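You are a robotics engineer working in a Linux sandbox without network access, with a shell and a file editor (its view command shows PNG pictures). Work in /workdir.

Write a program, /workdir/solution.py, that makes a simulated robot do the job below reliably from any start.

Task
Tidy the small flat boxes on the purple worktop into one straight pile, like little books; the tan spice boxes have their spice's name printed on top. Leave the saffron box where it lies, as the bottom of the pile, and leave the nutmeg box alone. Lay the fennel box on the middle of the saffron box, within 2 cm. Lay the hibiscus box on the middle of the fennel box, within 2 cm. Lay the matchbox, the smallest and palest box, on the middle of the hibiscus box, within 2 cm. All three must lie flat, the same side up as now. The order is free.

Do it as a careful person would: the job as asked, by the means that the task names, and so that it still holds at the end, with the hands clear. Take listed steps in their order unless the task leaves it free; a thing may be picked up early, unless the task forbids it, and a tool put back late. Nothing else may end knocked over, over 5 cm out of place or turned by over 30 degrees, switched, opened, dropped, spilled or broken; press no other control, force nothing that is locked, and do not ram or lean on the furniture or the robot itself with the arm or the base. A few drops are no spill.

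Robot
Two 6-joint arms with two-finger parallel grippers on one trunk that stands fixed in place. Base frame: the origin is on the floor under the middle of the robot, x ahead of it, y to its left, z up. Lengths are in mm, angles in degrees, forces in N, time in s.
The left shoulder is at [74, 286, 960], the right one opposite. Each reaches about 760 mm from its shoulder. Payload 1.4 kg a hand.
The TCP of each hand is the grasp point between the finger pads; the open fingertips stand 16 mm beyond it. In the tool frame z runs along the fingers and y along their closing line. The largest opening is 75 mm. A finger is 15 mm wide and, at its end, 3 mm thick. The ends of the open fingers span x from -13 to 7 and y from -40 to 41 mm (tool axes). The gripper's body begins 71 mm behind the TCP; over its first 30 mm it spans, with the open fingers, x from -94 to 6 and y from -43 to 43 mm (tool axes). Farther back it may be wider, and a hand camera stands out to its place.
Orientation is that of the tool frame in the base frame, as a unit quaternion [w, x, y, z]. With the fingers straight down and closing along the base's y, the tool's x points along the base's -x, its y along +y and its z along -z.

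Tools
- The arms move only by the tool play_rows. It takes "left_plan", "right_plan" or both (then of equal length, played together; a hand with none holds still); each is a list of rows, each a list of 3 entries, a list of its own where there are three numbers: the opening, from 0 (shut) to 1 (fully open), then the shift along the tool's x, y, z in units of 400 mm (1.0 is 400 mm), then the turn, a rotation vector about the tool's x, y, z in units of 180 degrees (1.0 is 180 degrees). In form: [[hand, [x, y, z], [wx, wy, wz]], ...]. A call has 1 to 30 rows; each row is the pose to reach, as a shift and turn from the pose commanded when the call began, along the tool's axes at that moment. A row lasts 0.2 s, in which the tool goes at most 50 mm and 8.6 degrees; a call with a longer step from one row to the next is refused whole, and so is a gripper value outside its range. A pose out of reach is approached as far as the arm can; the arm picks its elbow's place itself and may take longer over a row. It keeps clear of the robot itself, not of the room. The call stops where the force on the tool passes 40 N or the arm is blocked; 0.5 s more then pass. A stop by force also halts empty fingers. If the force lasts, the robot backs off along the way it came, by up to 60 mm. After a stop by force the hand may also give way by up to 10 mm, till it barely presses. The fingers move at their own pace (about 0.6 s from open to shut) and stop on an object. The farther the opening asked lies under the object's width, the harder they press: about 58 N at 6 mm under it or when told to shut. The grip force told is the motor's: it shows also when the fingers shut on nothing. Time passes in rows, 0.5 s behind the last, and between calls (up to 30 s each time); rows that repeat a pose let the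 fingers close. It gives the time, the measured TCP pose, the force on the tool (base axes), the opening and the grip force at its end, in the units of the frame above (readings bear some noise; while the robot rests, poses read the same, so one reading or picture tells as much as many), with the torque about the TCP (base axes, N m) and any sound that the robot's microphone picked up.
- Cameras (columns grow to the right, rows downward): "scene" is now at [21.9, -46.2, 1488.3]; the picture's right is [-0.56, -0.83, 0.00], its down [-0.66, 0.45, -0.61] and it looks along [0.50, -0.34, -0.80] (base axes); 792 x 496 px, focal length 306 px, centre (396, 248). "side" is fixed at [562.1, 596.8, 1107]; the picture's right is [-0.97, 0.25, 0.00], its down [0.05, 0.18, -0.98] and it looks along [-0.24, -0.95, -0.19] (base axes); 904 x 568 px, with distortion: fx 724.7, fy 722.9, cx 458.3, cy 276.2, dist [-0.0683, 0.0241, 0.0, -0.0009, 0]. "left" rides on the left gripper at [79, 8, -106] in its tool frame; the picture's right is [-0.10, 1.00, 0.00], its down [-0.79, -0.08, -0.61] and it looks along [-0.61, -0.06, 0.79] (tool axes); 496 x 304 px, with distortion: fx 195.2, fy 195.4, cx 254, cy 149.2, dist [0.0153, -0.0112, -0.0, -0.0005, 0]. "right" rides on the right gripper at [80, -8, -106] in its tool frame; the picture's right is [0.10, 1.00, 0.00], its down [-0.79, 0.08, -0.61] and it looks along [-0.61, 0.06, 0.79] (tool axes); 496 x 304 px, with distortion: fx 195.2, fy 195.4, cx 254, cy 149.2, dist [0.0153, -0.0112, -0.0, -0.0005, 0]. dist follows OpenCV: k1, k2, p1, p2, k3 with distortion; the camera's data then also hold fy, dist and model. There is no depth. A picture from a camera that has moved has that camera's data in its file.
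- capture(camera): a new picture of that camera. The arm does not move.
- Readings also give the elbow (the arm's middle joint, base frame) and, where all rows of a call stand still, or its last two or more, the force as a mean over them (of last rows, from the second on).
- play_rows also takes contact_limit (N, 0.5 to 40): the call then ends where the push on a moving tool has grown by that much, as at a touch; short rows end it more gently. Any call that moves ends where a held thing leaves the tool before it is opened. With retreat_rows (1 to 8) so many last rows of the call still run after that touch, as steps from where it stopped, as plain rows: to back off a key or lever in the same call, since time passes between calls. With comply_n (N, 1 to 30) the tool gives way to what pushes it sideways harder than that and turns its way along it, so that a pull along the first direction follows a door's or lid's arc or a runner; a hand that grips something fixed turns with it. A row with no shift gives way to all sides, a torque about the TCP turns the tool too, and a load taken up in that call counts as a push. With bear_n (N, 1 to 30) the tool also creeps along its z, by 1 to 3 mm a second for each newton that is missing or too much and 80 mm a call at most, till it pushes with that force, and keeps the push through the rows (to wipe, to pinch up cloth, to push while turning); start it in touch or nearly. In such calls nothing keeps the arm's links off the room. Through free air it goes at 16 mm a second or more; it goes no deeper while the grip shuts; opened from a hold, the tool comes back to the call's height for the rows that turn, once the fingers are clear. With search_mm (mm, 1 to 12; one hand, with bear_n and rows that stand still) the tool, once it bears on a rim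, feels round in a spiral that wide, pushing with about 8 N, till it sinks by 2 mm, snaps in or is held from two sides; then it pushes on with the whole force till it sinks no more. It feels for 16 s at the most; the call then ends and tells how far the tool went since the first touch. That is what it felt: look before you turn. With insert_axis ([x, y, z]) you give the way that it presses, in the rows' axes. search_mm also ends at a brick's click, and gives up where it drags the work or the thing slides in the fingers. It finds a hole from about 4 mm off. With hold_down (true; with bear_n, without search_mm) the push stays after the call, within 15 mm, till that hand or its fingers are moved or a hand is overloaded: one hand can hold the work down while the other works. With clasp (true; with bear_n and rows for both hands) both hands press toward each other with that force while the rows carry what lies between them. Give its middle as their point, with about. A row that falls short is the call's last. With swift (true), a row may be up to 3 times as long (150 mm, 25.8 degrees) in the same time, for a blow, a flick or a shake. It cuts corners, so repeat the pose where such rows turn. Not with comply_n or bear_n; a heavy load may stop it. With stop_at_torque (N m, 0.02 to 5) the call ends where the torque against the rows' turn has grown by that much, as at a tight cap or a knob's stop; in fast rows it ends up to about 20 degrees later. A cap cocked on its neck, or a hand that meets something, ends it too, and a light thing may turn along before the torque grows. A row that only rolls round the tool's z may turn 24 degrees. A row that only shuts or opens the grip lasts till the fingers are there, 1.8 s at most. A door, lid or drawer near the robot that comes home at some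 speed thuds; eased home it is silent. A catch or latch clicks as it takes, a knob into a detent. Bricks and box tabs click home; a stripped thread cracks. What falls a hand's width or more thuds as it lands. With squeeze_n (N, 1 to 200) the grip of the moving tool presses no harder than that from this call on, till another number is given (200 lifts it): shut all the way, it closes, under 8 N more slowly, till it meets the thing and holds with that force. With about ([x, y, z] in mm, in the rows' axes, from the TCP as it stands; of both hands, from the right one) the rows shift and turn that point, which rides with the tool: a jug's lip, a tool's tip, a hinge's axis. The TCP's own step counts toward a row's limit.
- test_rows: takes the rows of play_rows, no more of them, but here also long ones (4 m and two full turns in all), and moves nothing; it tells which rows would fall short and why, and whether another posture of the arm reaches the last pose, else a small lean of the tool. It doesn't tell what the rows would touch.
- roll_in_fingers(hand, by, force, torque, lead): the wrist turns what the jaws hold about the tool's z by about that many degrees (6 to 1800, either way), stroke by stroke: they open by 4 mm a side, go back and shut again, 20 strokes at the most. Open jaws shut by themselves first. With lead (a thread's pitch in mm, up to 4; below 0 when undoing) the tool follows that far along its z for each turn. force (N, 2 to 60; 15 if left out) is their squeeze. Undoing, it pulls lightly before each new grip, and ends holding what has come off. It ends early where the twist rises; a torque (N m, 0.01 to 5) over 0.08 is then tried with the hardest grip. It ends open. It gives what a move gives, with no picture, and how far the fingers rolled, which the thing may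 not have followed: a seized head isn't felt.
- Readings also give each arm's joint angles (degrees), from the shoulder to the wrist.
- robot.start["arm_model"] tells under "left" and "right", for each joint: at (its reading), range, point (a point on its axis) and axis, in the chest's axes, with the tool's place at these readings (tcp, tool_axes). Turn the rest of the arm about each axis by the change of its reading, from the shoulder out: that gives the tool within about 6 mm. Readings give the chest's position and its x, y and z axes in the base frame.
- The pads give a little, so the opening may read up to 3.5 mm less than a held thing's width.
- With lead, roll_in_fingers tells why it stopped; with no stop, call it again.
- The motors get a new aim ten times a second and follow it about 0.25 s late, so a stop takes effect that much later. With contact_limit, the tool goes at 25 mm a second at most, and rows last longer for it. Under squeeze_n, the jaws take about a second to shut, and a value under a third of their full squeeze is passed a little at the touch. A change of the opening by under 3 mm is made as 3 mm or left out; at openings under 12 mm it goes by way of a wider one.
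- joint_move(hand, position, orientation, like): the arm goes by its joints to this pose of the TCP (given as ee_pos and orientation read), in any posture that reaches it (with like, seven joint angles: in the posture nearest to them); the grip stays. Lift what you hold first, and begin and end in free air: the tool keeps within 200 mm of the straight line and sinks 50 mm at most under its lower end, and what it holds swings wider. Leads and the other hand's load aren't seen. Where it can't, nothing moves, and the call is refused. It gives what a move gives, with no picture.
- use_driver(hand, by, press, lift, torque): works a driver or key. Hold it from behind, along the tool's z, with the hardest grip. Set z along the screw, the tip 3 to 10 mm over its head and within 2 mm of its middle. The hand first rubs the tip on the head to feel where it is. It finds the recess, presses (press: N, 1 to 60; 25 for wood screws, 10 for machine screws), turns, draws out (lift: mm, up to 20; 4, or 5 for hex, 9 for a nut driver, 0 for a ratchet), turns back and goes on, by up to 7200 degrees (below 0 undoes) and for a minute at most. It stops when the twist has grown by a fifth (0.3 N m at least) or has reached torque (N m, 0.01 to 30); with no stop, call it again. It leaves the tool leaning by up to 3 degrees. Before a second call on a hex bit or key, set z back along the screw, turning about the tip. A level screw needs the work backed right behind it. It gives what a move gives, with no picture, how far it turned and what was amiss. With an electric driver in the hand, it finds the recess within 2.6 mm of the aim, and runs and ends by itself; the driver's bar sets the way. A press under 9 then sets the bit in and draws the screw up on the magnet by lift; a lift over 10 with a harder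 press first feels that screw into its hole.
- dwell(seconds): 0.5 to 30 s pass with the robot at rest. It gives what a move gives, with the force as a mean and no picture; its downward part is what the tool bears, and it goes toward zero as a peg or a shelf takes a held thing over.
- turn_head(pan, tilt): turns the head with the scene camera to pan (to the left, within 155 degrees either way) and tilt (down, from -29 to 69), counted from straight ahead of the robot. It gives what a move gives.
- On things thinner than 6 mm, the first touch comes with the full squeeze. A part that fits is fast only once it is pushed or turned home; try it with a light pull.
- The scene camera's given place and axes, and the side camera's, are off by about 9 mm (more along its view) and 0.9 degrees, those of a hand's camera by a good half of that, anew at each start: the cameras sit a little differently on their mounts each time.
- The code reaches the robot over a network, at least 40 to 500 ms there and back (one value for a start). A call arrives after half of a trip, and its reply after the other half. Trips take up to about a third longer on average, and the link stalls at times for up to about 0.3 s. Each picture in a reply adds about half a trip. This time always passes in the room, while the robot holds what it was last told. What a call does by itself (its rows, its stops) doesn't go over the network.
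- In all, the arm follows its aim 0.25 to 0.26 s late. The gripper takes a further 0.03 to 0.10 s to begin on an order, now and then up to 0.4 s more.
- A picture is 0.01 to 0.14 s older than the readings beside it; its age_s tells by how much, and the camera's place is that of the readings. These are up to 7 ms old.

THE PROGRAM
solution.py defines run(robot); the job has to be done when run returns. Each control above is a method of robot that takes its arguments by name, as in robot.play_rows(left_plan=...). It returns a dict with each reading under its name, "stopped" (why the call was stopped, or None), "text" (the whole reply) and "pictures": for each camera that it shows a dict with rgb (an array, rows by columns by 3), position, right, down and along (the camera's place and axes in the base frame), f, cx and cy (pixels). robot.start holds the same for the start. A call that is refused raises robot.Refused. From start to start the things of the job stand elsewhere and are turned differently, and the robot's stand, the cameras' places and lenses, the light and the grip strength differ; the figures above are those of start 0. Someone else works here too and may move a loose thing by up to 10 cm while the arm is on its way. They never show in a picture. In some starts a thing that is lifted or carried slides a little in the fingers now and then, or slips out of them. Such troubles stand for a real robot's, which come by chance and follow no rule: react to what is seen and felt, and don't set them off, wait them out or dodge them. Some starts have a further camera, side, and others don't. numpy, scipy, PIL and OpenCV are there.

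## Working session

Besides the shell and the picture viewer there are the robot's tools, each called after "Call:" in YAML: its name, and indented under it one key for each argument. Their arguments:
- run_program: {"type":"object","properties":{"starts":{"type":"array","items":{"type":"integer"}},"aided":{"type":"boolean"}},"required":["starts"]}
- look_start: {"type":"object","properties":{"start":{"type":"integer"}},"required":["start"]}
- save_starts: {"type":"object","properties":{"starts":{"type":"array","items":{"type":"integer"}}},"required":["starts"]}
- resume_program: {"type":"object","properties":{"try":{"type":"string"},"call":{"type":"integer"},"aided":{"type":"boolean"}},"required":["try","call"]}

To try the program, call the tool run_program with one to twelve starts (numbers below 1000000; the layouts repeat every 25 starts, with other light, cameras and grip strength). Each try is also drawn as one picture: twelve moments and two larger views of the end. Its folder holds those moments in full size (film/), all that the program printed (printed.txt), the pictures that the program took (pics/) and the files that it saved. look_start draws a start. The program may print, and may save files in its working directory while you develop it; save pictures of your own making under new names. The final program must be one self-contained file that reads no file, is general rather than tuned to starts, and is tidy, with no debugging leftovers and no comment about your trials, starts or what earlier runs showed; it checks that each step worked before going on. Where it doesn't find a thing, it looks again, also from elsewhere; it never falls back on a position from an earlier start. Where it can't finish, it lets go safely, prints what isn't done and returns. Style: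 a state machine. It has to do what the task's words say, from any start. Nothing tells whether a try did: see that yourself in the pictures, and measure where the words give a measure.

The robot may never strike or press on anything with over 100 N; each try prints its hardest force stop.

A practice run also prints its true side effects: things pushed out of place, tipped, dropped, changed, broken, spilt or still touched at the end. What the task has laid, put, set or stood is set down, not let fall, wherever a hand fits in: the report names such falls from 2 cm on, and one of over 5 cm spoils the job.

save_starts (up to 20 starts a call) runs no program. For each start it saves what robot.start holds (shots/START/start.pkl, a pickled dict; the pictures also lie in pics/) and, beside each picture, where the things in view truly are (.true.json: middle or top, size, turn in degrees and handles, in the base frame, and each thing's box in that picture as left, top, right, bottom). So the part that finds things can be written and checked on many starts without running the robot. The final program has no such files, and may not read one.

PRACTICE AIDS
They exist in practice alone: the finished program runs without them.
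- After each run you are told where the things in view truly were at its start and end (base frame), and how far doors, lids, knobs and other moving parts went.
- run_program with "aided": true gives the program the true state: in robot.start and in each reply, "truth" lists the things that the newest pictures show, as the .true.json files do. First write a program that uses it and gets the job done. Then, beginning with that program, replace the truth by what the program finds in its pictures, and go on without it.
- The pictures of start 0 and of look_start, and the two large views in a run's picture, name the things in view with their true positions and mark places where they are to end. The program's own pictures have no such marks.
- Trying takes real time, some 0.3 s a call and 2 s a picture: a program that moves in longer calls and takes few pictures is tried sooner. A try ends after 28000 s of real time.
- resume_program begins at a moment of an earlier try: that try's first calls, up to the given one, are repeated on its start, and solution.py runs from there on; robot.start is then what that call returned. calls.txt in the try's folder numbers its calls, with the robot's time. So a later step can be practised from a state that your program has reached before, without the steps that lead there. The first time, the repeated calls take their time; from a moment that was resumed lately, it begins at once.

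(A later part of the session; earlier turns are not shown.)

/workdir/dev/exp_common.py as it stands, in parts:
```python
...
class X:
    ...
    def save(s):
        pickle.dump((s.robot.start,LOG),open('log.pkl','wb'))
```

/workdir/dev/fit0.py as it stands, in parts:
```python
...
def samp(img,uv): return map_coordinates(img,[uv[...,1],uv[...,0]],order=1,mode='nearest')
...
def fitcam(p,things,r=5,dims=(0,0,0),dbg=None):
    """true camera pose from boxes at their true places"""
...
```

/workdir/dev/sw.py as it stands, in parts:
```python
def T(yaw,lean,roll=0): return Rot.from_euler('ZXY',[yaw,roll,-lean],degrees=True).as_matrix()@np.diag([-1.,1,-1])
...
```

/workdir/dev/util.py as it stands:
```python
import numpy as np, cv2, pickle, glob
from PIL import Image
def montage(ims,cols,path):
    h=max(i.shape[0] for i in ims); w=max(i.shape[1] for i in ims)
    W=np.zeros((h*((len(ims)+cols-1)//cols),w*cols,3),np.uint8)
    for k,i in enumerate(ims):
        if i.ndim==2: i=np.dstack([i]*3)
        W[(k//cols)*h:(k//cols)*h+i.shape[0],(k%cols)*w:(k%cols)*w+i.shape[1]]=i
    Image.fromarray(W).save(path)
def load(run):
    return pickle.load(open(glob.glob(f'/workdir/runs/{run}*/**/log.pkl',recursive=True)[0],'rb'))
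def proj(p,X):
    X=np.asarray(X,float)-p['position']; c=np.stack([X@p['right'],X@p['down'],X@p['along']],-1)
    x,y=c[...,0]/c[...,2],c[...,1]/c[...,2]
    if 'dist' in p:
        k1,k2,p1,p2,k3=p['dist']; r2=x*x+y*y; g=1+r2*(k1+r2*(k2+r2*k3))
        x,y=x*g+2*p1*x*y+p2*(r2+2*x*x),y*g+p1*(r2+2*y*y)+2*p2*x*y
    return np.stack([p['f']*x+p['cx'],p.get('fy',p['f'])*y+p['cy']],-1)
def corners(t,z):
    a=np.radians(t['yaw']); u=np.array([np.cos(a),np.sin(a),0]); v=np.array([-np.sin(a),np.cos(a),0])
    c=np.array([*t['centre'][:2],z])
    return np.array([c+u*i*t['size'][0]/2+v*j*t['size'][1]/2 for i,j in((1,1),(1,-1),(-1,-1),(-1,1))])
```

Call:
run_program:
  starts: [0]
  aided: true

```text
start 0: the program ran to its end; ended at 52 s after 52 calls; force stops 0; side effects: none; picture: runs/005_start0/film.png
truly, at the start (base frame, mm): fennel box middle [606.0, -332.0, 833.0], turned -90.0 degrees; saffron box middle [576.0, -67.0, 833.0], turned -2.0 degrees; hibiscus box middle [463.0, -3.0, 833.0], turned -90.0 degrees; matchbox middle [448.0, -164.0, 832.0], turned -15.0 degrees; nutmeg box middle [690.0, -92.0, 833.0], turned -90.0 degrees
truly, at the end (base frame, mm): fennel box middle [606.0, -332.0, 833.0], turned -90.0 degrees; saffron box middle [576.0, -67.0, 833.0], turned -2.0 degrees; hibiscus box middle [463.0, -3.0, 833.0], turned -90.0 degrees; matchbox middle [448.0, -164.0, 832.0], turned -15.0 degrees; nutmeg box middle [690.0, -92.0, 833.0], turned -90.0 degrees; right corner cupboard door middle [424.0, -470.0, 415.0], turned to 0.0 degrees (shut 0.0, open 100.0)
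truly, parts that move: right corner cupboard door turns from 0 (shut) to 100 (open) degrees: 0 at the start, 0 to 0 on the way, 0 at the end
  1.5] rot [-0.9 -4.4  0.2] F [-11.9, 2.5, -2.2] w 74.6 None []
   slack -1.2 None [-12.2, 68.0, 0.0, 24.8, 82.7, 90.0, -82.4] 
r t=26.8 n=2 tgt [ 500. -450.  865.] err [-17.2  10.4  -5.5] rot [ 1.4  6.2 -0.1] F [10.8, -1.3, -0.3] w 74.6 None []
   slack 45.4 [-13.4  48.4  62.2  69.4  90.  -83.4] [-12.7, 50.8, 0.0, 59.5, 76.0, 90.0, -82.6] 
touch
u t=31.2 n=1 tgt [ 520. -450.  870.] err [-0.1 -0.6  1.2] rot [-0.2 -0.3 -0.2] F [9.3, -3.3, 0.3] w 74.6 None []
d4 t=33.9 n=10 tgt [ 520. -450.  825.] err [ 4.1 -2.7 20.9] rot [-0.4 -1.7 -0.3] F [-2.8, 1.3, -0.8] w 74.6 stopped in row 10 (right hand): the force on the tool changed by as much as was asked; the commanded pose now lies on the row's line, as far along as the tool got []
u t=35.0 n=1 tgt [ 520. -450.  870.] err [-5.3  1.6 -7.4] rot [ 0.3  1.7 -0.2] F [-7.5, 1.4, -1.4] w 74.6 None []
d8 t=36.2 n=8 tgt [ 520. -450.  825.] err [-1.8 -0.5 35. ] rot [ 0.2  0.7 -0.2] F [-0.8, 0.2, 0.5] w 74.6 stopped in row 3 (right hand): the force on the tool changed by as much as was asked; the commanded pose now lies on the row's line, as far along as the tool got []
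u t=37.1 n=1 tgt [ 520. -450.  870.] err [-3.4  1.2 -6. ] rot [ 0.3  1.3 -0. ] F [-2.1, -0.1, -1.8] w 74.6 None []
d15 t=39.3 n=8 tgt [ 520. -450.  825.] err [ 6.4 -1.3 20.3] rot [-0.7 -1.9  0.1] F [0.0, 0.4, 3.6] w 74.6 None []
u t=40.2 n=1 tgt [ 520. -450.  860.] err [ -2.5   1.4 -10.3] rot [0.2 0.7 0.3] F [-1.1, 0.0, -0.4] w 74.6 None []
[517.8, -449.2, 849.5] [-2.5, 1.0, 1.6] [-0.03, 0.04, -0.03] None
[519.5, -449.4, 849.2] [-2.6, 0.5, 1.2] [-0.01, 0.02, 0.0] None
[520.2, -450.2, 845.8] [2.5, -1.6, 2.2] [0.0, 0.07, 0.03] None
[520.5, -449.3, 845.0] [-4.4, 1.0, 2.4] [-0.02, -0.01, 0.03] None
[520.5, -449.7, 845.2] [7.2, -2.4, 5.5] [-0.12, 0.12, -0.01] None
[520.5, -449.9, 844.7] [4.6, -1.3, 6.7] [-0.18, 0.11, -0.02] None
[520.5, -450.0, 844.4] [4.2, -1.5, 7.7] [-0.19, 0.1, -0.02] None
[520.3, -450.7, 844.3] [4.4, -1.2, 7.7] [-0.24, 0.17, -0.03] None
[519.9, -451.5, 844.2] [5.2, -1.6, 9.6] [-0.25, 0.25, -0.13] None
[520.0, -450.5, 843.9] [3.8, -1.9, 10.4] [-0.28, 0.22, -0.08] None
[520.1, -450.5, 843.4] [0.3, -0.3, 10.1] [-0.28, 0.21, -0.03] None
[520.1, -450.5, 843.3] [0.3, -0.1, 11.7] [-0.24, 0.29, -0.04] None
[520.3, -450.3, 843.0] [0.0, 0.6, 13.2] [-0.29, 0.16, -0.12] None
[520.0, -450.9, 842.5] [1.5, 0.4, 13.9] [-0.35, 0.28, -0.13] None
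u t=52.2 n=2 tgt [ 520. -450.  880.] err [ -1.7   2.6 -28.6] rot [0.7 0.3 0.3] F [-10.9, 4.4, -0.3] w 74.6 None []
```

```bash
cd /workdir; cat runs/005_start0/printed.txt | cut -c1-330 | sed 's/ None \[\]//'
```

```text
g t=4.0 n=1 tgt [ 450. -450.  900.] err [ 0.6 -0.6 -0.1] rot [-0.2 -0.1  0.1] F [-5.6, 3.0, -1.0] w 74.9
g t=5.7 n=1 tgt [ 450. -450.  900.] err [ 0.  -1.4  0.7] rot [0.4 0.2 0.1] F [-6.8, 2.9, -0.8] w 44.9
g t=7.4 n=1 tgt [ 450. -450.  900.] err [ 0.8 -1.2 -1.4] rot [ 0.2  0.1 -0.1] F [1.9, -1.0, 0.6] w 23.1
g t=9.1 n=1 tgt [ 450. -450.  900.] err [-0.4  0.  -2.9] rot [0.2 0.4 0.1] F [0.6, -0.9, -0.1] w 74.6
reach
r t=10.6 n=4 tgt [ 520. -420.  880.] err [-0.2 -1.2 -2.8] rot [-0.3  0.8 -0.3] F [8.6, -2.3, 0.1] w 74.6
   slack 92.5 [-14.8  34.4  83.5  37.2  88.8  -2.5] [-14.8, 35.2, 0.0, 82.6, 38.0, 89.3, -2.5] 
r t=11.5 n=2 tgt [ 560. -420.  880.] err [-0.7 -0.9  9.3] rot [-0.2 -1.3 -0. ] F [-10.7, 1.8, -3.3] w 74.6
   slack 56.3 [-13.6  43.8  67.8  43.4  89.3  -1.4] [-13.7, 42.0, 0.0, 69.1, 42.6, 89.2, -1.5] 
r t=12.3 n=1 tgt [ 575. -420.  880.] err [-0.4  1.  -0.6] rot [ 0.2 -0.5  0.2] F [-11.5, 2.7, -1.6] w 74.6
   slack 42.6 [-13.2  47.9  60.6  46.5  89.5  -1.1] [-13.2, 47.2, 0.0, 62.0, 45.5, 89.2, -1.0] 
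r t=13.1 n=1 tgt [ 580. -420.  880.] err [0.7 0.  1.1] rot [0.2 0.  0. ] F [-2.2, -1.2, -0.5] w 74.6
   slack 38.0 [-13.1  49.3  58.   47.7  89.6  -1. ] [-13.1, 49.7, 0.0, 57.1, 48.3, 89.3, -1.1] 
r t=13.9 n=1 tgt [ 584. -420.  880.] err [ 0.3 -1.  -0.3] rot [0.2 0.1 0. ] F [-9.8, 0.7, -1.8] w 74.6
   slack 34.3 [-13.   50.6  55.8  48.7  89.6  -0.9] [-13.1, 50.9, 0.0, 55.2, 49.1, 89.3, -1.1] 
r t=14.7 n=1 tgt [ 587. -420.  880.] err [ 1.5 -0.3  0.6] rot [-0.3  0.1 -0.3] F [5.6, -1.9, 1.8] w 74.6
   slack 31.5 [-12.9  51.5  54.   49.5  89.6  -0.8] [-12.7, 52.0, 0.0, 53.1, 49.9, 90.1, -0.6] 
r t=15.4 n=1 tgt [ 590. -420.  880.] err [-1.5 -0.1  0.2] rot [-0.2  0.   0.1] F [-2.2, 0.9, 0.4] w 74.6
   slack 28.7 [-12.8  52.5  52.2  50.3  89.7  -0.7] [-12.8, 52.0, 0.0, 53.1, 49.9, 89.8, -0.8] 
r t=16.2 n=1 tgt [ 596. -420.  880.] err [-0.9 -1.3  0.2] rot [-0.1 -0.1  0.1] F [-11.1, 3.2, -1.8] w 74.6
   slack 23.2 [-12.7  54.7  48.2  52.1  89.7  -0.6] [-12.8, 54.4, 0.0, 48.8, 51.8, 89.8, -0.8] 
r t=17.2 n=2 tgt [ 560. -420.  880.] err [  1.5   3.4 -11. ] rot [ 0.2  1.4 -0.2] F [8.7, -2.2, 0.6] w 74.6
   slack 56.3 [-13.6  43.8  67.8  43.4  89.3  -1.4] [-13.1, 45.8, 0.0, 66.5, 44.1, 89.7, -0.9] 
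r t=18.2 n=2 tgt [ 520. -420.  880.] err [-0.8  0.1  0.5] rot [ 0.1 -0.1  0. ] F [8.7, -1.0, -0.1] w 74.6
   slack 92.5 [-14.8  34.4  83.5  37.2  88.8  -2.5] [-14.8, 34.1, 0.0, 83.8, 37.0, 88.7, -2.6] 
vertical
r t=22.5 n=1 tgt [ 500. -450.  865.] err [ 2.5 -2.1  8.7] rot [-0.2 -1.3  0.2] F [-12.0, 1.9, -1.1] w 74.6
   slack 45.4 [-13.4  48.4  62.2  69.4  90.  -83.4] [-13.6, 47.4, 0.0, 62.0, 69.3, 89.9, -83.8] 
r t=23.3 n=1 tgt [ 520. -450.  865.] err [ 0.5  0.1 -0.6] rot [0.1 0.3 0.3] F [-9.5, 1.7, -1.6] w 74.6
   slack 26.9 [-12.9  54.6  50.9  74.5  90.  -82.9] [-12.8, 55.1, 0.0, 50.1, 75.1, 90.0, -83.2] 
r t=24.1 n=1 tgt [ 530. -450.  865.] err [-0.4 -0.7  0. ] rot [-0.2 -0.1 -0.2] F [-13.1, 1.5, -1.0] w 74.6
   slack 17.5 [-12.6  58.4  43.7  77.8  90.  -82.6] [-12.7, 58.1, 0.0, 44.4, 77.3, 90.2, -82.5] 
r t=24.9 n=1 tgt [ 540. -450.  865.] err [-2.  -0.3 -0.4] rot [-0.2 -0.1 -0.2] F [-14.1, 2.5, -1.5] w 74.6
   slack 8.2 [-12.4  63.4  34.2  82.4  90.  -82.4] [-12.4, 62.0, 0.0, 37.0, 80.9, 90.1, -82.3] 
r t=25.9 n=1 tgt [ 550. -450.  865.] err [14.3 -4.1  1.5] rot [-0.9 -4.4  0.2] F [-11.9, 2.5, -2.2] w 74.6
   slack -1.2 None [-12.2, 68.0, 0.0, 24.8, 82.7, 90.0, -82.4] 
r t=26.8 n=2 tgt [ 500. -450.  865.] err [-17.2  10.4  -5.5] rot [ 1.4  6.2 -0.1] F [10.8, -1.3, -0.3] w 74.6
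   slack 45.4 [-13.4  48.4  62.2  69.4  90.  -83.4] [-12.7, 50.8, 0.0, 59.5, 76.0, 90.0, -82.6] 
touch
u t=31.2 n=1 tgt [ 520. -450.  870.] err [-0.1 -0.6  1.2] rot [-0.2 -0.3 -0.2] F [9.3, -3.3, 0.3] w 74.6
d4 t=33.9 n=10 tgt [ 520. -450.  825.] err [ 4.1 -2.7 20.9] rot [-0.4 -1.7 -0.3] F [-2.8, 1.3, -0.8] w 74.6 stopped in row 10 (right hand): the force on the tool changed by as much as was asked; the commanded pose now lies on the row's line, as far along as the tool got []
u t=35.0 n=1 tgt [ 520. -450.  870.] err [-5.3  1.6 -7.4] rot [ 0.3  1.7 -0.2] F [-7.5, 1.4, -1.4] w 74.6
d8 t=36.2 n=8 tgt [ 520. -450.  825.] err [-1.8 -0.5 35. ] rot [ 0.2  0.7 -0.2] F [-0.8, 0.2, 0.5] w 74.6 stopped in row 3 (right hand): the force on the tool changed by as much as was asked; the commanded pose now lies on the row's line, as far along as the tool got []
u t=37.1 n=1 tgt [ 520. -450.  870.] err [-3.4  1.2 -6. ] rot [ 0.3  1.3 -0. ] F [-2.1, -0.1, -1.8] w 74.6
d15 t=39.3 n=8 tgt [ 520. -450.  825.] err [ 6.4 -1.3 20.3] rot [-0.7 -1.9  0.1] F [0.0, 0.4, 3.6] w 74.6
u t=40.2 n=1 tgt [ 520. -450.  860.] err [ -2.5   1.4 -10.3] rot [0.2 0.7 0.3] F [-1.1, 0.0, -0.4] w 74.6
[517.8, -449.2, 849.5] [-2.5, 1.0, 1.6] [-0.03, 0.04, -0.03] None
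[519.5, -449.4, 849.2] [-2.6, 0.5, 1.2] [-0.01, 0.02, 0.0] None
[520.2, -450.2, 845.8] [2.5, -1.6, 2.2] [0.0, 0.07, 0.03] None
[520.5, -449.3, 845.0] [-4.4, 1.0, 2.4] [-0.02, -0.01, 0.03] None
[520.5, -449.7, 845.2] [7.2, -2.4, 5.5] [-0.12, 0.12, -0.01] None
[520.5, -449.9, 844.7] [4.6, -1.3, 6.7] [-0.18, 0.11, -0.02] None
[520.5, -450.0, 844.4] [4.2, -1.5, 7.7] [-0.19, 0.1, -0.02] None
[520.3, -450.7, 844.3] [4.4, -1.2, 7.7] [-0.24, 0.17, -0.03] None
[519.9, -451.5, 844.2] [5.2, -1.6, 9.6] [-0.25, 0.25, -0.13] None
[520.0, -450.5, 843.9] [3.8, -1.9, 10.4] [-0.28, 0.22, -0.08] None
[520.1, -450.5, 843.4] [0.3, -0.3, 10.1] [-0.28, 0.21, -0.03] None
[520.1, -450.5, 843.3] [0.3, -0.1, 11.7] [-0.24, 0.29, -0.04] None
[520.3, -450.3, 843.0] [0.0, 0.6, 13.2] [-0.29, 0.16, -0.12] None
[520.0, -450.9, 842.5] [1.5, 0.4, 13.9] [-0.35, 0.28, -0.13] None
u t=52.2 n=2 tgt [ 520. -450.  880.] err [ -1.7   2.6 -28.6] rot [0.7 0.3 0.3] F [-10.9, 4.4, -0.3] w 74.6
```

```bash
cd /workdir/dev; cat > fing2.py <<'EOF'
from fit0 import *
from scipy.optimize import least_squares
np.set_printoptions(precision=2,suppress=True,linewidth=200)
def notfinger(rgb):
    r,g,b=cv2.split(rgb.astype(np.float32))
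    return np.abs(r-g)+np.maximum(0,g-110)
def mount(st,side):
    w,x,y,z=st[side+'_orientation']; R=Rot.from_quat([x,y,z,w]).as_matrix(); p=st['pictures'][side]
    return {**p,'position':R.T@(p['position']-st[side+'_ee_pos']),**{k:R.T@p[k] for k in('right','down','along')}}
data=[] # (cam id, width, image)
cams=[]
def add(st,side,items):
    m=mount(st,side); m['position']=np.array([79.5,7.7 if side=='left' else -7.7,-105.7]); cams.append(m)
    for w,im in items: data.append((len(cams)-1,w,cv2.GaussianBlur(np.minimum(im,45),(0,0),.5)))
st,L=load('005')
add(st,'right',[(r['right_grip_width'],notfinger(r['pictures']['right']['rgb'])) for n,t,r in L if t=='grip'])
for run in ('004_start3','004_start4','004_start11'):
    st,L=load(run)
    for side in('left','right'):
        add(st,side,[(74.9,np.mean([notfinger(r['pictures'][side]['rgb']) for n,t,r in L if n=='capture' and side in r['pictures']],0))])
for s in (0,1,2,5,6,7,8,9,10,12,13,14):
    st=pickle.load(open(f'../shots/{s}/start.pkl','rb'))
    for side in('left','right'): add(st,side,[(74.9,notfinger(st['pictures'][side]['rgb']))])
def model(m,w):
    y0,y1,z1,th,x4,x5=m
    P=np.array([[6.5,y0,-40],[6.5,y1,z1],[6.5,th,16],[6.5,0,16],[x4,0,16],[x5,0,-20]])
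    pts=np.vstack([P[i]+np.outer((np.arange(n)+.5)/n,P[i+1]-P[i]) for i,n in enumerate((10,10,3,4,14))])+[0,w/2,0]
    tg=np.vstack([np.tile(P[i+1]-P[i],(n,1)) for i,n in enumerate((10,10,3,4,14))]); tg/=np.linalg.norm(tg,axis=1)[:,None]
    return np.vstack([pts,pts*[1,-1,1]]),np.vstack([tg,-tg*[1,-1,1]])
def cam(p,x):
    r_=Rot.from_rotvec(x[:3],degrees=True).as_matrix()
    return {**p,'position':p['position']+x[3:],**{k:r_@p[k] for k in('right','down','along')}}
m=np.array([13,5,-12,3,-4,-33.]); X=np.zeros((len(cams),6))
for it,reach in enumerate((14,14,10,7,4,3,2.5,2.5)):
    obs=[]
    for c,w,im in data:
        P,tg=model(m,w); q=cam(cams[c],X[c]); uv=proj(q,P); t=proj(q,P+tg)-uv; t/=np.linalg.norm(t,axis=1)[:,None]
        n=np.c_[-t[:,1],t[:,0]]
        s=np.arange(-reach,reach+.01,.25); prof=samp(im,uv[:,None]+s[None,:,None]*n[:,None]); g=prof[:,6:]-prof[:,:-6]
        k=g.argmax(1); obs.append((uv+s[k+3][:,None]*n,n,g.max(1)>8))
    def f(v):
        mm=v[:6]; XX=v[6:].reshape(-1,6); out=[(XX/[.5,.5,.5,5,5,5]).ravel()*.3,(mm-[13,5,-12,3,-4,-33.])/20]
        for (c,w,im),(e,n,ok) in zip(data,obs):
            out.append(np.sum((proj(cam(cams[c],XX[c]),model(mm,w)[0])-e)*n,1)*ok)
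        return np.concatenate(out)
    r=least_squares(f,np.r_[m,X.ravel()],loss='cauchy',f_scale=reach/5,max_nfev=6); m=r.x[:6]; X=r.x[6:].reshape(-1,6)
    print(reach,m,np.median(np.abs(r.fun[6*len(cams):])))
print(X[:9],X.mean(0),X.std(0))
ims=[]
for c,w,im in data[:4]+data[4:20:2]:
    I=cv2.cvtColor(cv2.resize((im*5).astype(np.uint8),None,fx=2,fy=2),cv2.COLOR_GRAY2RGB)
    for e in proj(cam(cams[c],X[c]),model(m,w)[0]): cv2.circle(I,tuple((e*2+.5).round().astype(int).tolist()),1,(255,0,0),-1)
    ims.append(I[200:420,260:740])
montage(ims,3,'/tmp/a.png')
EOF
time python3 fing2.py
```

```text
14 [ 19.42   7.51 -11.37   2.87  -3.68 -31.95] 0.6700501773700633
14 [ 20.02   8.17 -11.39   3.03  -3.61 -30.75] 0.41914814264381695
10 [ 20.12   8.23 -11.29   3.16  -4.09 -30.86] 0.2973423172813234
7 [ 20.12   8.11 -11.26   3.16  -4.23 -30.82] 0.27065569048973737
4 [ 19.85   7.73 -10.89   2.91  -5.42 -31.87] 0.2028060124593392
3 [ 19.74   7.62 -10.8    2.85  -5.85 -31.94] 0.1988730676548846
2.5 [ 19.73   7.57 -10.71   2.83  -6.04 -32.1 ] 0.21085676137987214
2.5 [ 19.76   7.57 -10.7    2.83  -5.98 -32.08] 0.21595578012559452
[[-0.6  -0.07  0.49 -4.22  0.24  1.79]
 [ 0.21  0.23  0.24 -5.17 -1.74  8.61]
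 [-0.32 -0.03 -0.4  -6.16  4.89  8.07]
 [-0.13 -0.1   0.36  2.32 -1.67 -3.38]
 [-0.04  0.39  0.04  3.24 -0.17 -0.42]
 [-0.1   0.35 -0.34  3.28  1.29 -8.3 ]
 [-0.28  0.27 -0.18 -4.93 -0.49  6.74]
 [ 0.33 -0.13  0.26 -1.09 -0.21  1.98]
 [-0.78 -0.01 -0.2  -4.53 -1.36  1.74]] [-0.04  0.17 -0.03 -1.21 -0.26  1.7 ] [0.33 0.28 0.41 4.58 3.24 4.93]
real	0m32.952s
user	0m39.048s
sys	0m0.374s
```

View /tmp/a.png

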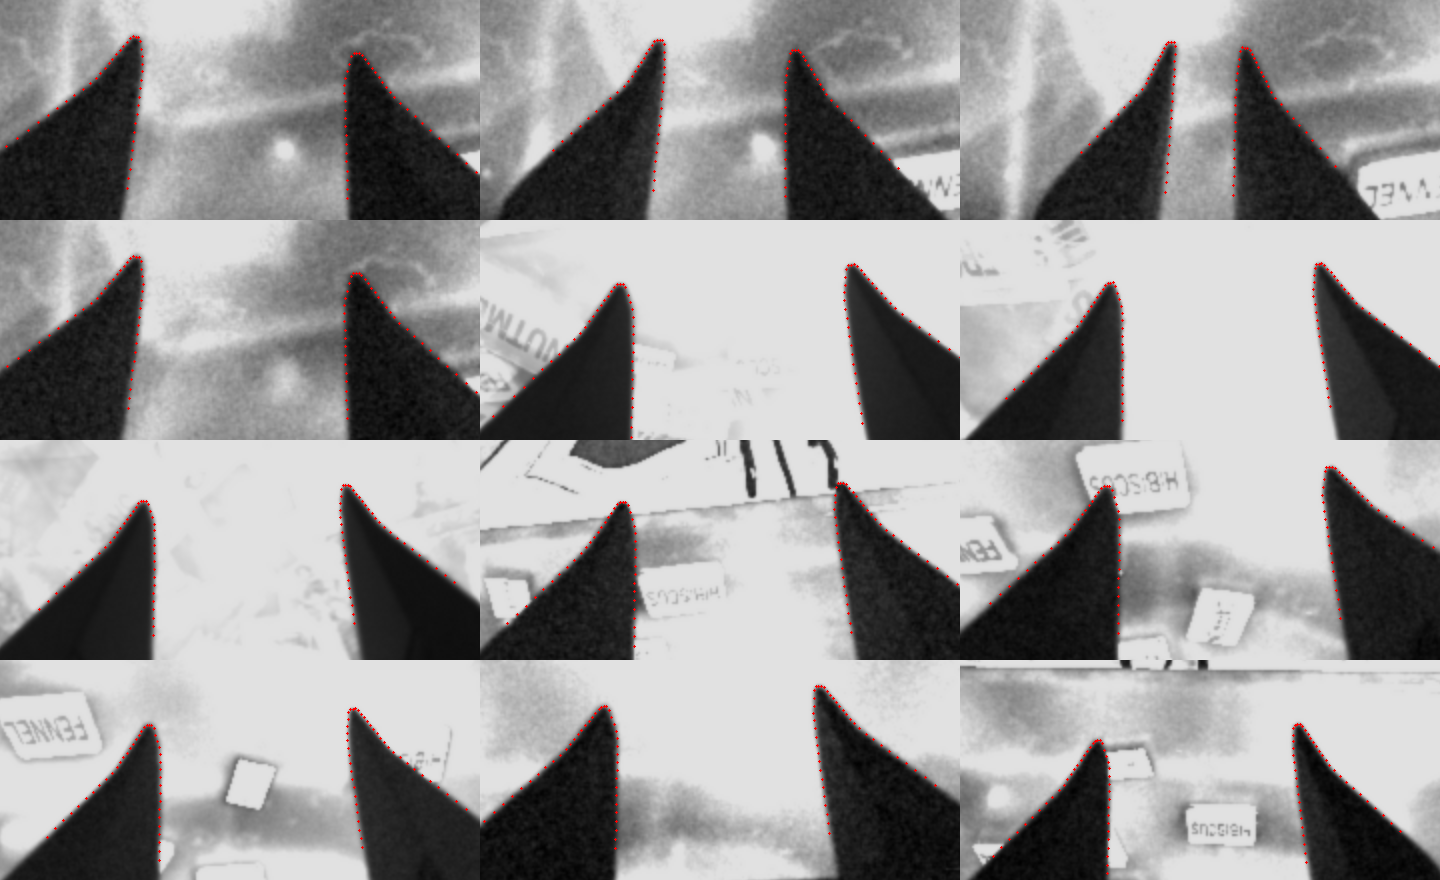

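```bash
cd /workdir/dev; cat > templ2.py <<'EOF'
from fit0 import *
import json,base64
views=pickle.load(open('views.pkl','rb'))
nut=[]
for run,c in (('004_start3',[590.,22,833]),('004_start4',[640.,-88,833]),('004_start11',[640.,75,833]),('004_start2',[590.,222,833])):
    t={'name':'nutmeg box','centre':c,'size':[80.,60,16],'yaw':-90.}
    for f in sorted(glob.glob(f'../runs/{run}/pics/*.json')):
        if 'scene' in f or 'side' in f: continue
        p={k:(np.array(v) if isinstance(v,list) else v) for k,v in json.load(open(f)).items()}; p['rgb']=np.array(Image.open(f[:-4]+'png').convert('RGB'))
        uv=proj(p,corners(t,841)); d=np.array(c)-p['position']; D=np.linalg.norm(d)
        if D>260 or d@p['along']<.6*D or uv[:,1].min()<0 or uv[:,1].max()>170 or -d[2]/D<.6: continue
        q,x,e,k=fitcam(p,[t],6.4)
        print(f[-26:],round(D),round(e,2),k)
        if e<.25 and k>80: nut.append((q,t))
views['nutmeg box']=nut
S=3
X,Y=np.meshgrid((np.arange(76*S)+.5)/S-38,14-(np.arange(28*S)+.5)/S)
out={};ims=[]
for n in ('saffron box','fennel box','hibiscus box','nutmeg box','matchbox'):
    A=[];Wt=[]
    for q,t in views[n]:
        R=Rot.from_euler('z',t['yaw'],degrees=True).as_matrix()
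        P=np.dstack([X,Y,X*0+t['size'][2]/2])@R.T+t['centre']; uv=proj(q,P).astype(np.float32)
        if uv[...,1].min()<0: continue
        g=cv2.remap(q['rgb'][...,1].astype(np.float32),uv[...,0],uv[...,1],cv2.INTER_CUBIC)
        paper=cv2.GaussianBlur(cv2.morphologyEx(cv2.GaussianBlur(g,(0,0),1.5),cv2.MORPH_CLOSE,np.ones((21,21))),(0,0),4)
        ink=1-g/paper
        if n=='matchbox': ink*=np.abs(X)<24.5
        else: ink*=np.abs(X)<35.3
        A.append(ink/np.percentile(ink,98)); Wt.append(np.linalg.norm(uv[40,-1]-uv[40,0])*np.linalg.norm(uv[0,100]-uv[-1,100])/76/28)
    A=np.array(A,np.float32); M=np.median(A,0); Wt=np.array(Wt)
    cc=np.array([np.corrcoef(a.ravel(),M.ravel())[0,1] for a in A]); keep=cc>.8
    A=A[keep];Wt=Wt[keep]
    B=[];sh=[]
    for a in A:
        w=np.eye(2,3,dtype=np.float32); _,w=cv2.findTransformECC(M.astype(np.float32),a,w,cv2.MOTION_AFFINE); sh.append(w@[114,42,1]-[114,42])
        B.append(cv2.warpAffine(a,w,a.shape[::-1],flags=cv2.INTER_CUBIC|cv2.WARP_INVERSE_MAP))
    M=np.average(B,0,Wt**2); M=M+.8*(M-cv2.GaussianBlur(M,(0,0),1.5))
    b=M>.5; ys,xs=np.nonzero(b)
    print(n,len(A),cc.round(2),'shift sd mm',np.std(sh,0)/S,'x',xs.min()/S-38,(xs.max()+1)/S-38,'y',14-ys.min()/S,14-(ys.max()+1)/S)
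    out[n]=b; ims+=[np.clip(255-M*200,0,255).astype(np.uint8),(255-b*255).astype(np.uint8)]
sheet=np.vstack(list(out.values())).astype(np.uint8)*255
import zlib
png=cv2.imencode('.png',sheet,[cv2.IMWRITE_PNG_BILEVEL,1,cv2.IMWRITE_PNG_COMPRESSION,9])[1].tobytes()
z=zlib.compress(np.packbits((sheet>0).T).tobytes(),9)
print(len(png),len(z),len(zlib.compress(np.packbits(sheet>0).tobytes(),9)))
np.save('sheet.npy',sheet)
montage([cv2.resize(i,None,fx=2.5,fy=2.5,interpolation=cv2.INTER_NEAREST) for i in ims],2,'/tmp/a.png')
EOF
python3 templ2.py 2>&1 | grep -v Warn
```

```text
start3/pics/049_right.json 255 0.07 38
start4/pics/039_right.json 226 0.12 100
start11/pics/022_left.json 222 0.11 74
start11/pics/024_left.json 229 0.1 100
_start2/pics/048_left.json 224 0.11 100
_start2/pics/053_left.json 255 0.1 95
_start2/pics/058_left.json 202 0.12 100
saffron box 15 [0.99 0.99 0.99 0.99 0.99 0.98 0.99 0.98 0.98 0.97 0.96 0.96 0.98 0.94
 0.95] shift sd mm [0.14294562 0.12176538] x -34.333333333333336 34.0 y 10.666666666666666 -9.666666666666668
fennel box 7 [0.99 0.99 0.99 0.99 0.94 0.98 0.24 0.99] shift sd mm [0.12027032 0.18263303] x -33.666666666666664 34.33333333333333 y 12.333333333333334 -11.666666666666668
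hibiscus box 14 [0.99 0.98 0.96 0.99 0.99 0.99 0.99 0.98 0.98 0.97 0.97 0.96 0.87 0.85] shift sd mm [0.09207077 0.20215582] x -33.666666666666664 34.0 y 10.666666666666666 -9.666666666666668
nutmeg box 5 [0.99 0.98 0.99 0.99 0.98] shift sd mm [0.07161722 0.1656017 ] x -34.0 33.66666666666667 y 11.666666666666666 -11.0
matchbox 11 [0.9  0.97 0.98 0.99 0.98 0.98 0.98 0.98 0.97 0.96 0.96] shift sd mm [0.1238907  0.15617208] x -23.0 22.666666666666664 y 3.666666666666666 -3.333333333333332
2088 2253 2715
```

View /tmp/a.png

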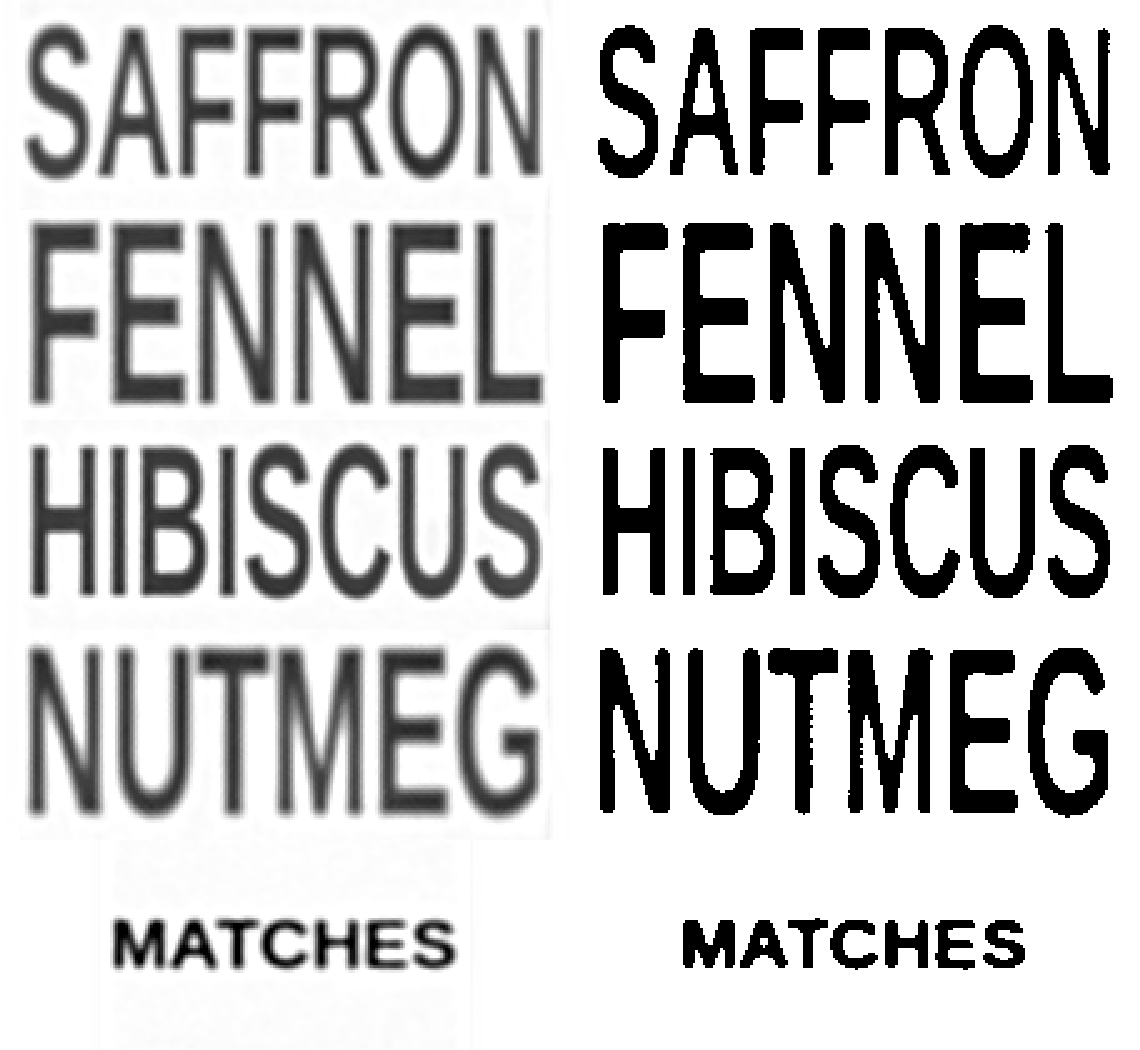

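```bash
cd /workdir/dev; python3 - <<'EOF'
from util import *
import json
ims=[]
for s in range(15):
    d=pickle.load(open(f'../shots/{s}/start.pkl','rb')); p=d['pictures']['scene']
    Y,X=np.meshgrid(np.arange(900,-900,-4.),np.arange(950,200,-4.))
    uv=proj(p,np.dstack([X,Y,X*0+825])).astype(np.float32)
    im=cv2.remap(p['rgb'],uv[...,0],uv[...,1],cv2.INTER_LINEAR)
    for y in (-600,0,600): im[:,(900-y)//4]=(0,255,0)
    for x in (300,800): im[(950-x)//4]=(0,255,0)
    cv2.putText(im,str(s),(5,20),0,.7,(255,255,0),2)
    ims.append(im)
montage(ims,3,'/tmp/a.png')
EOF
```

```text
(no output)
```

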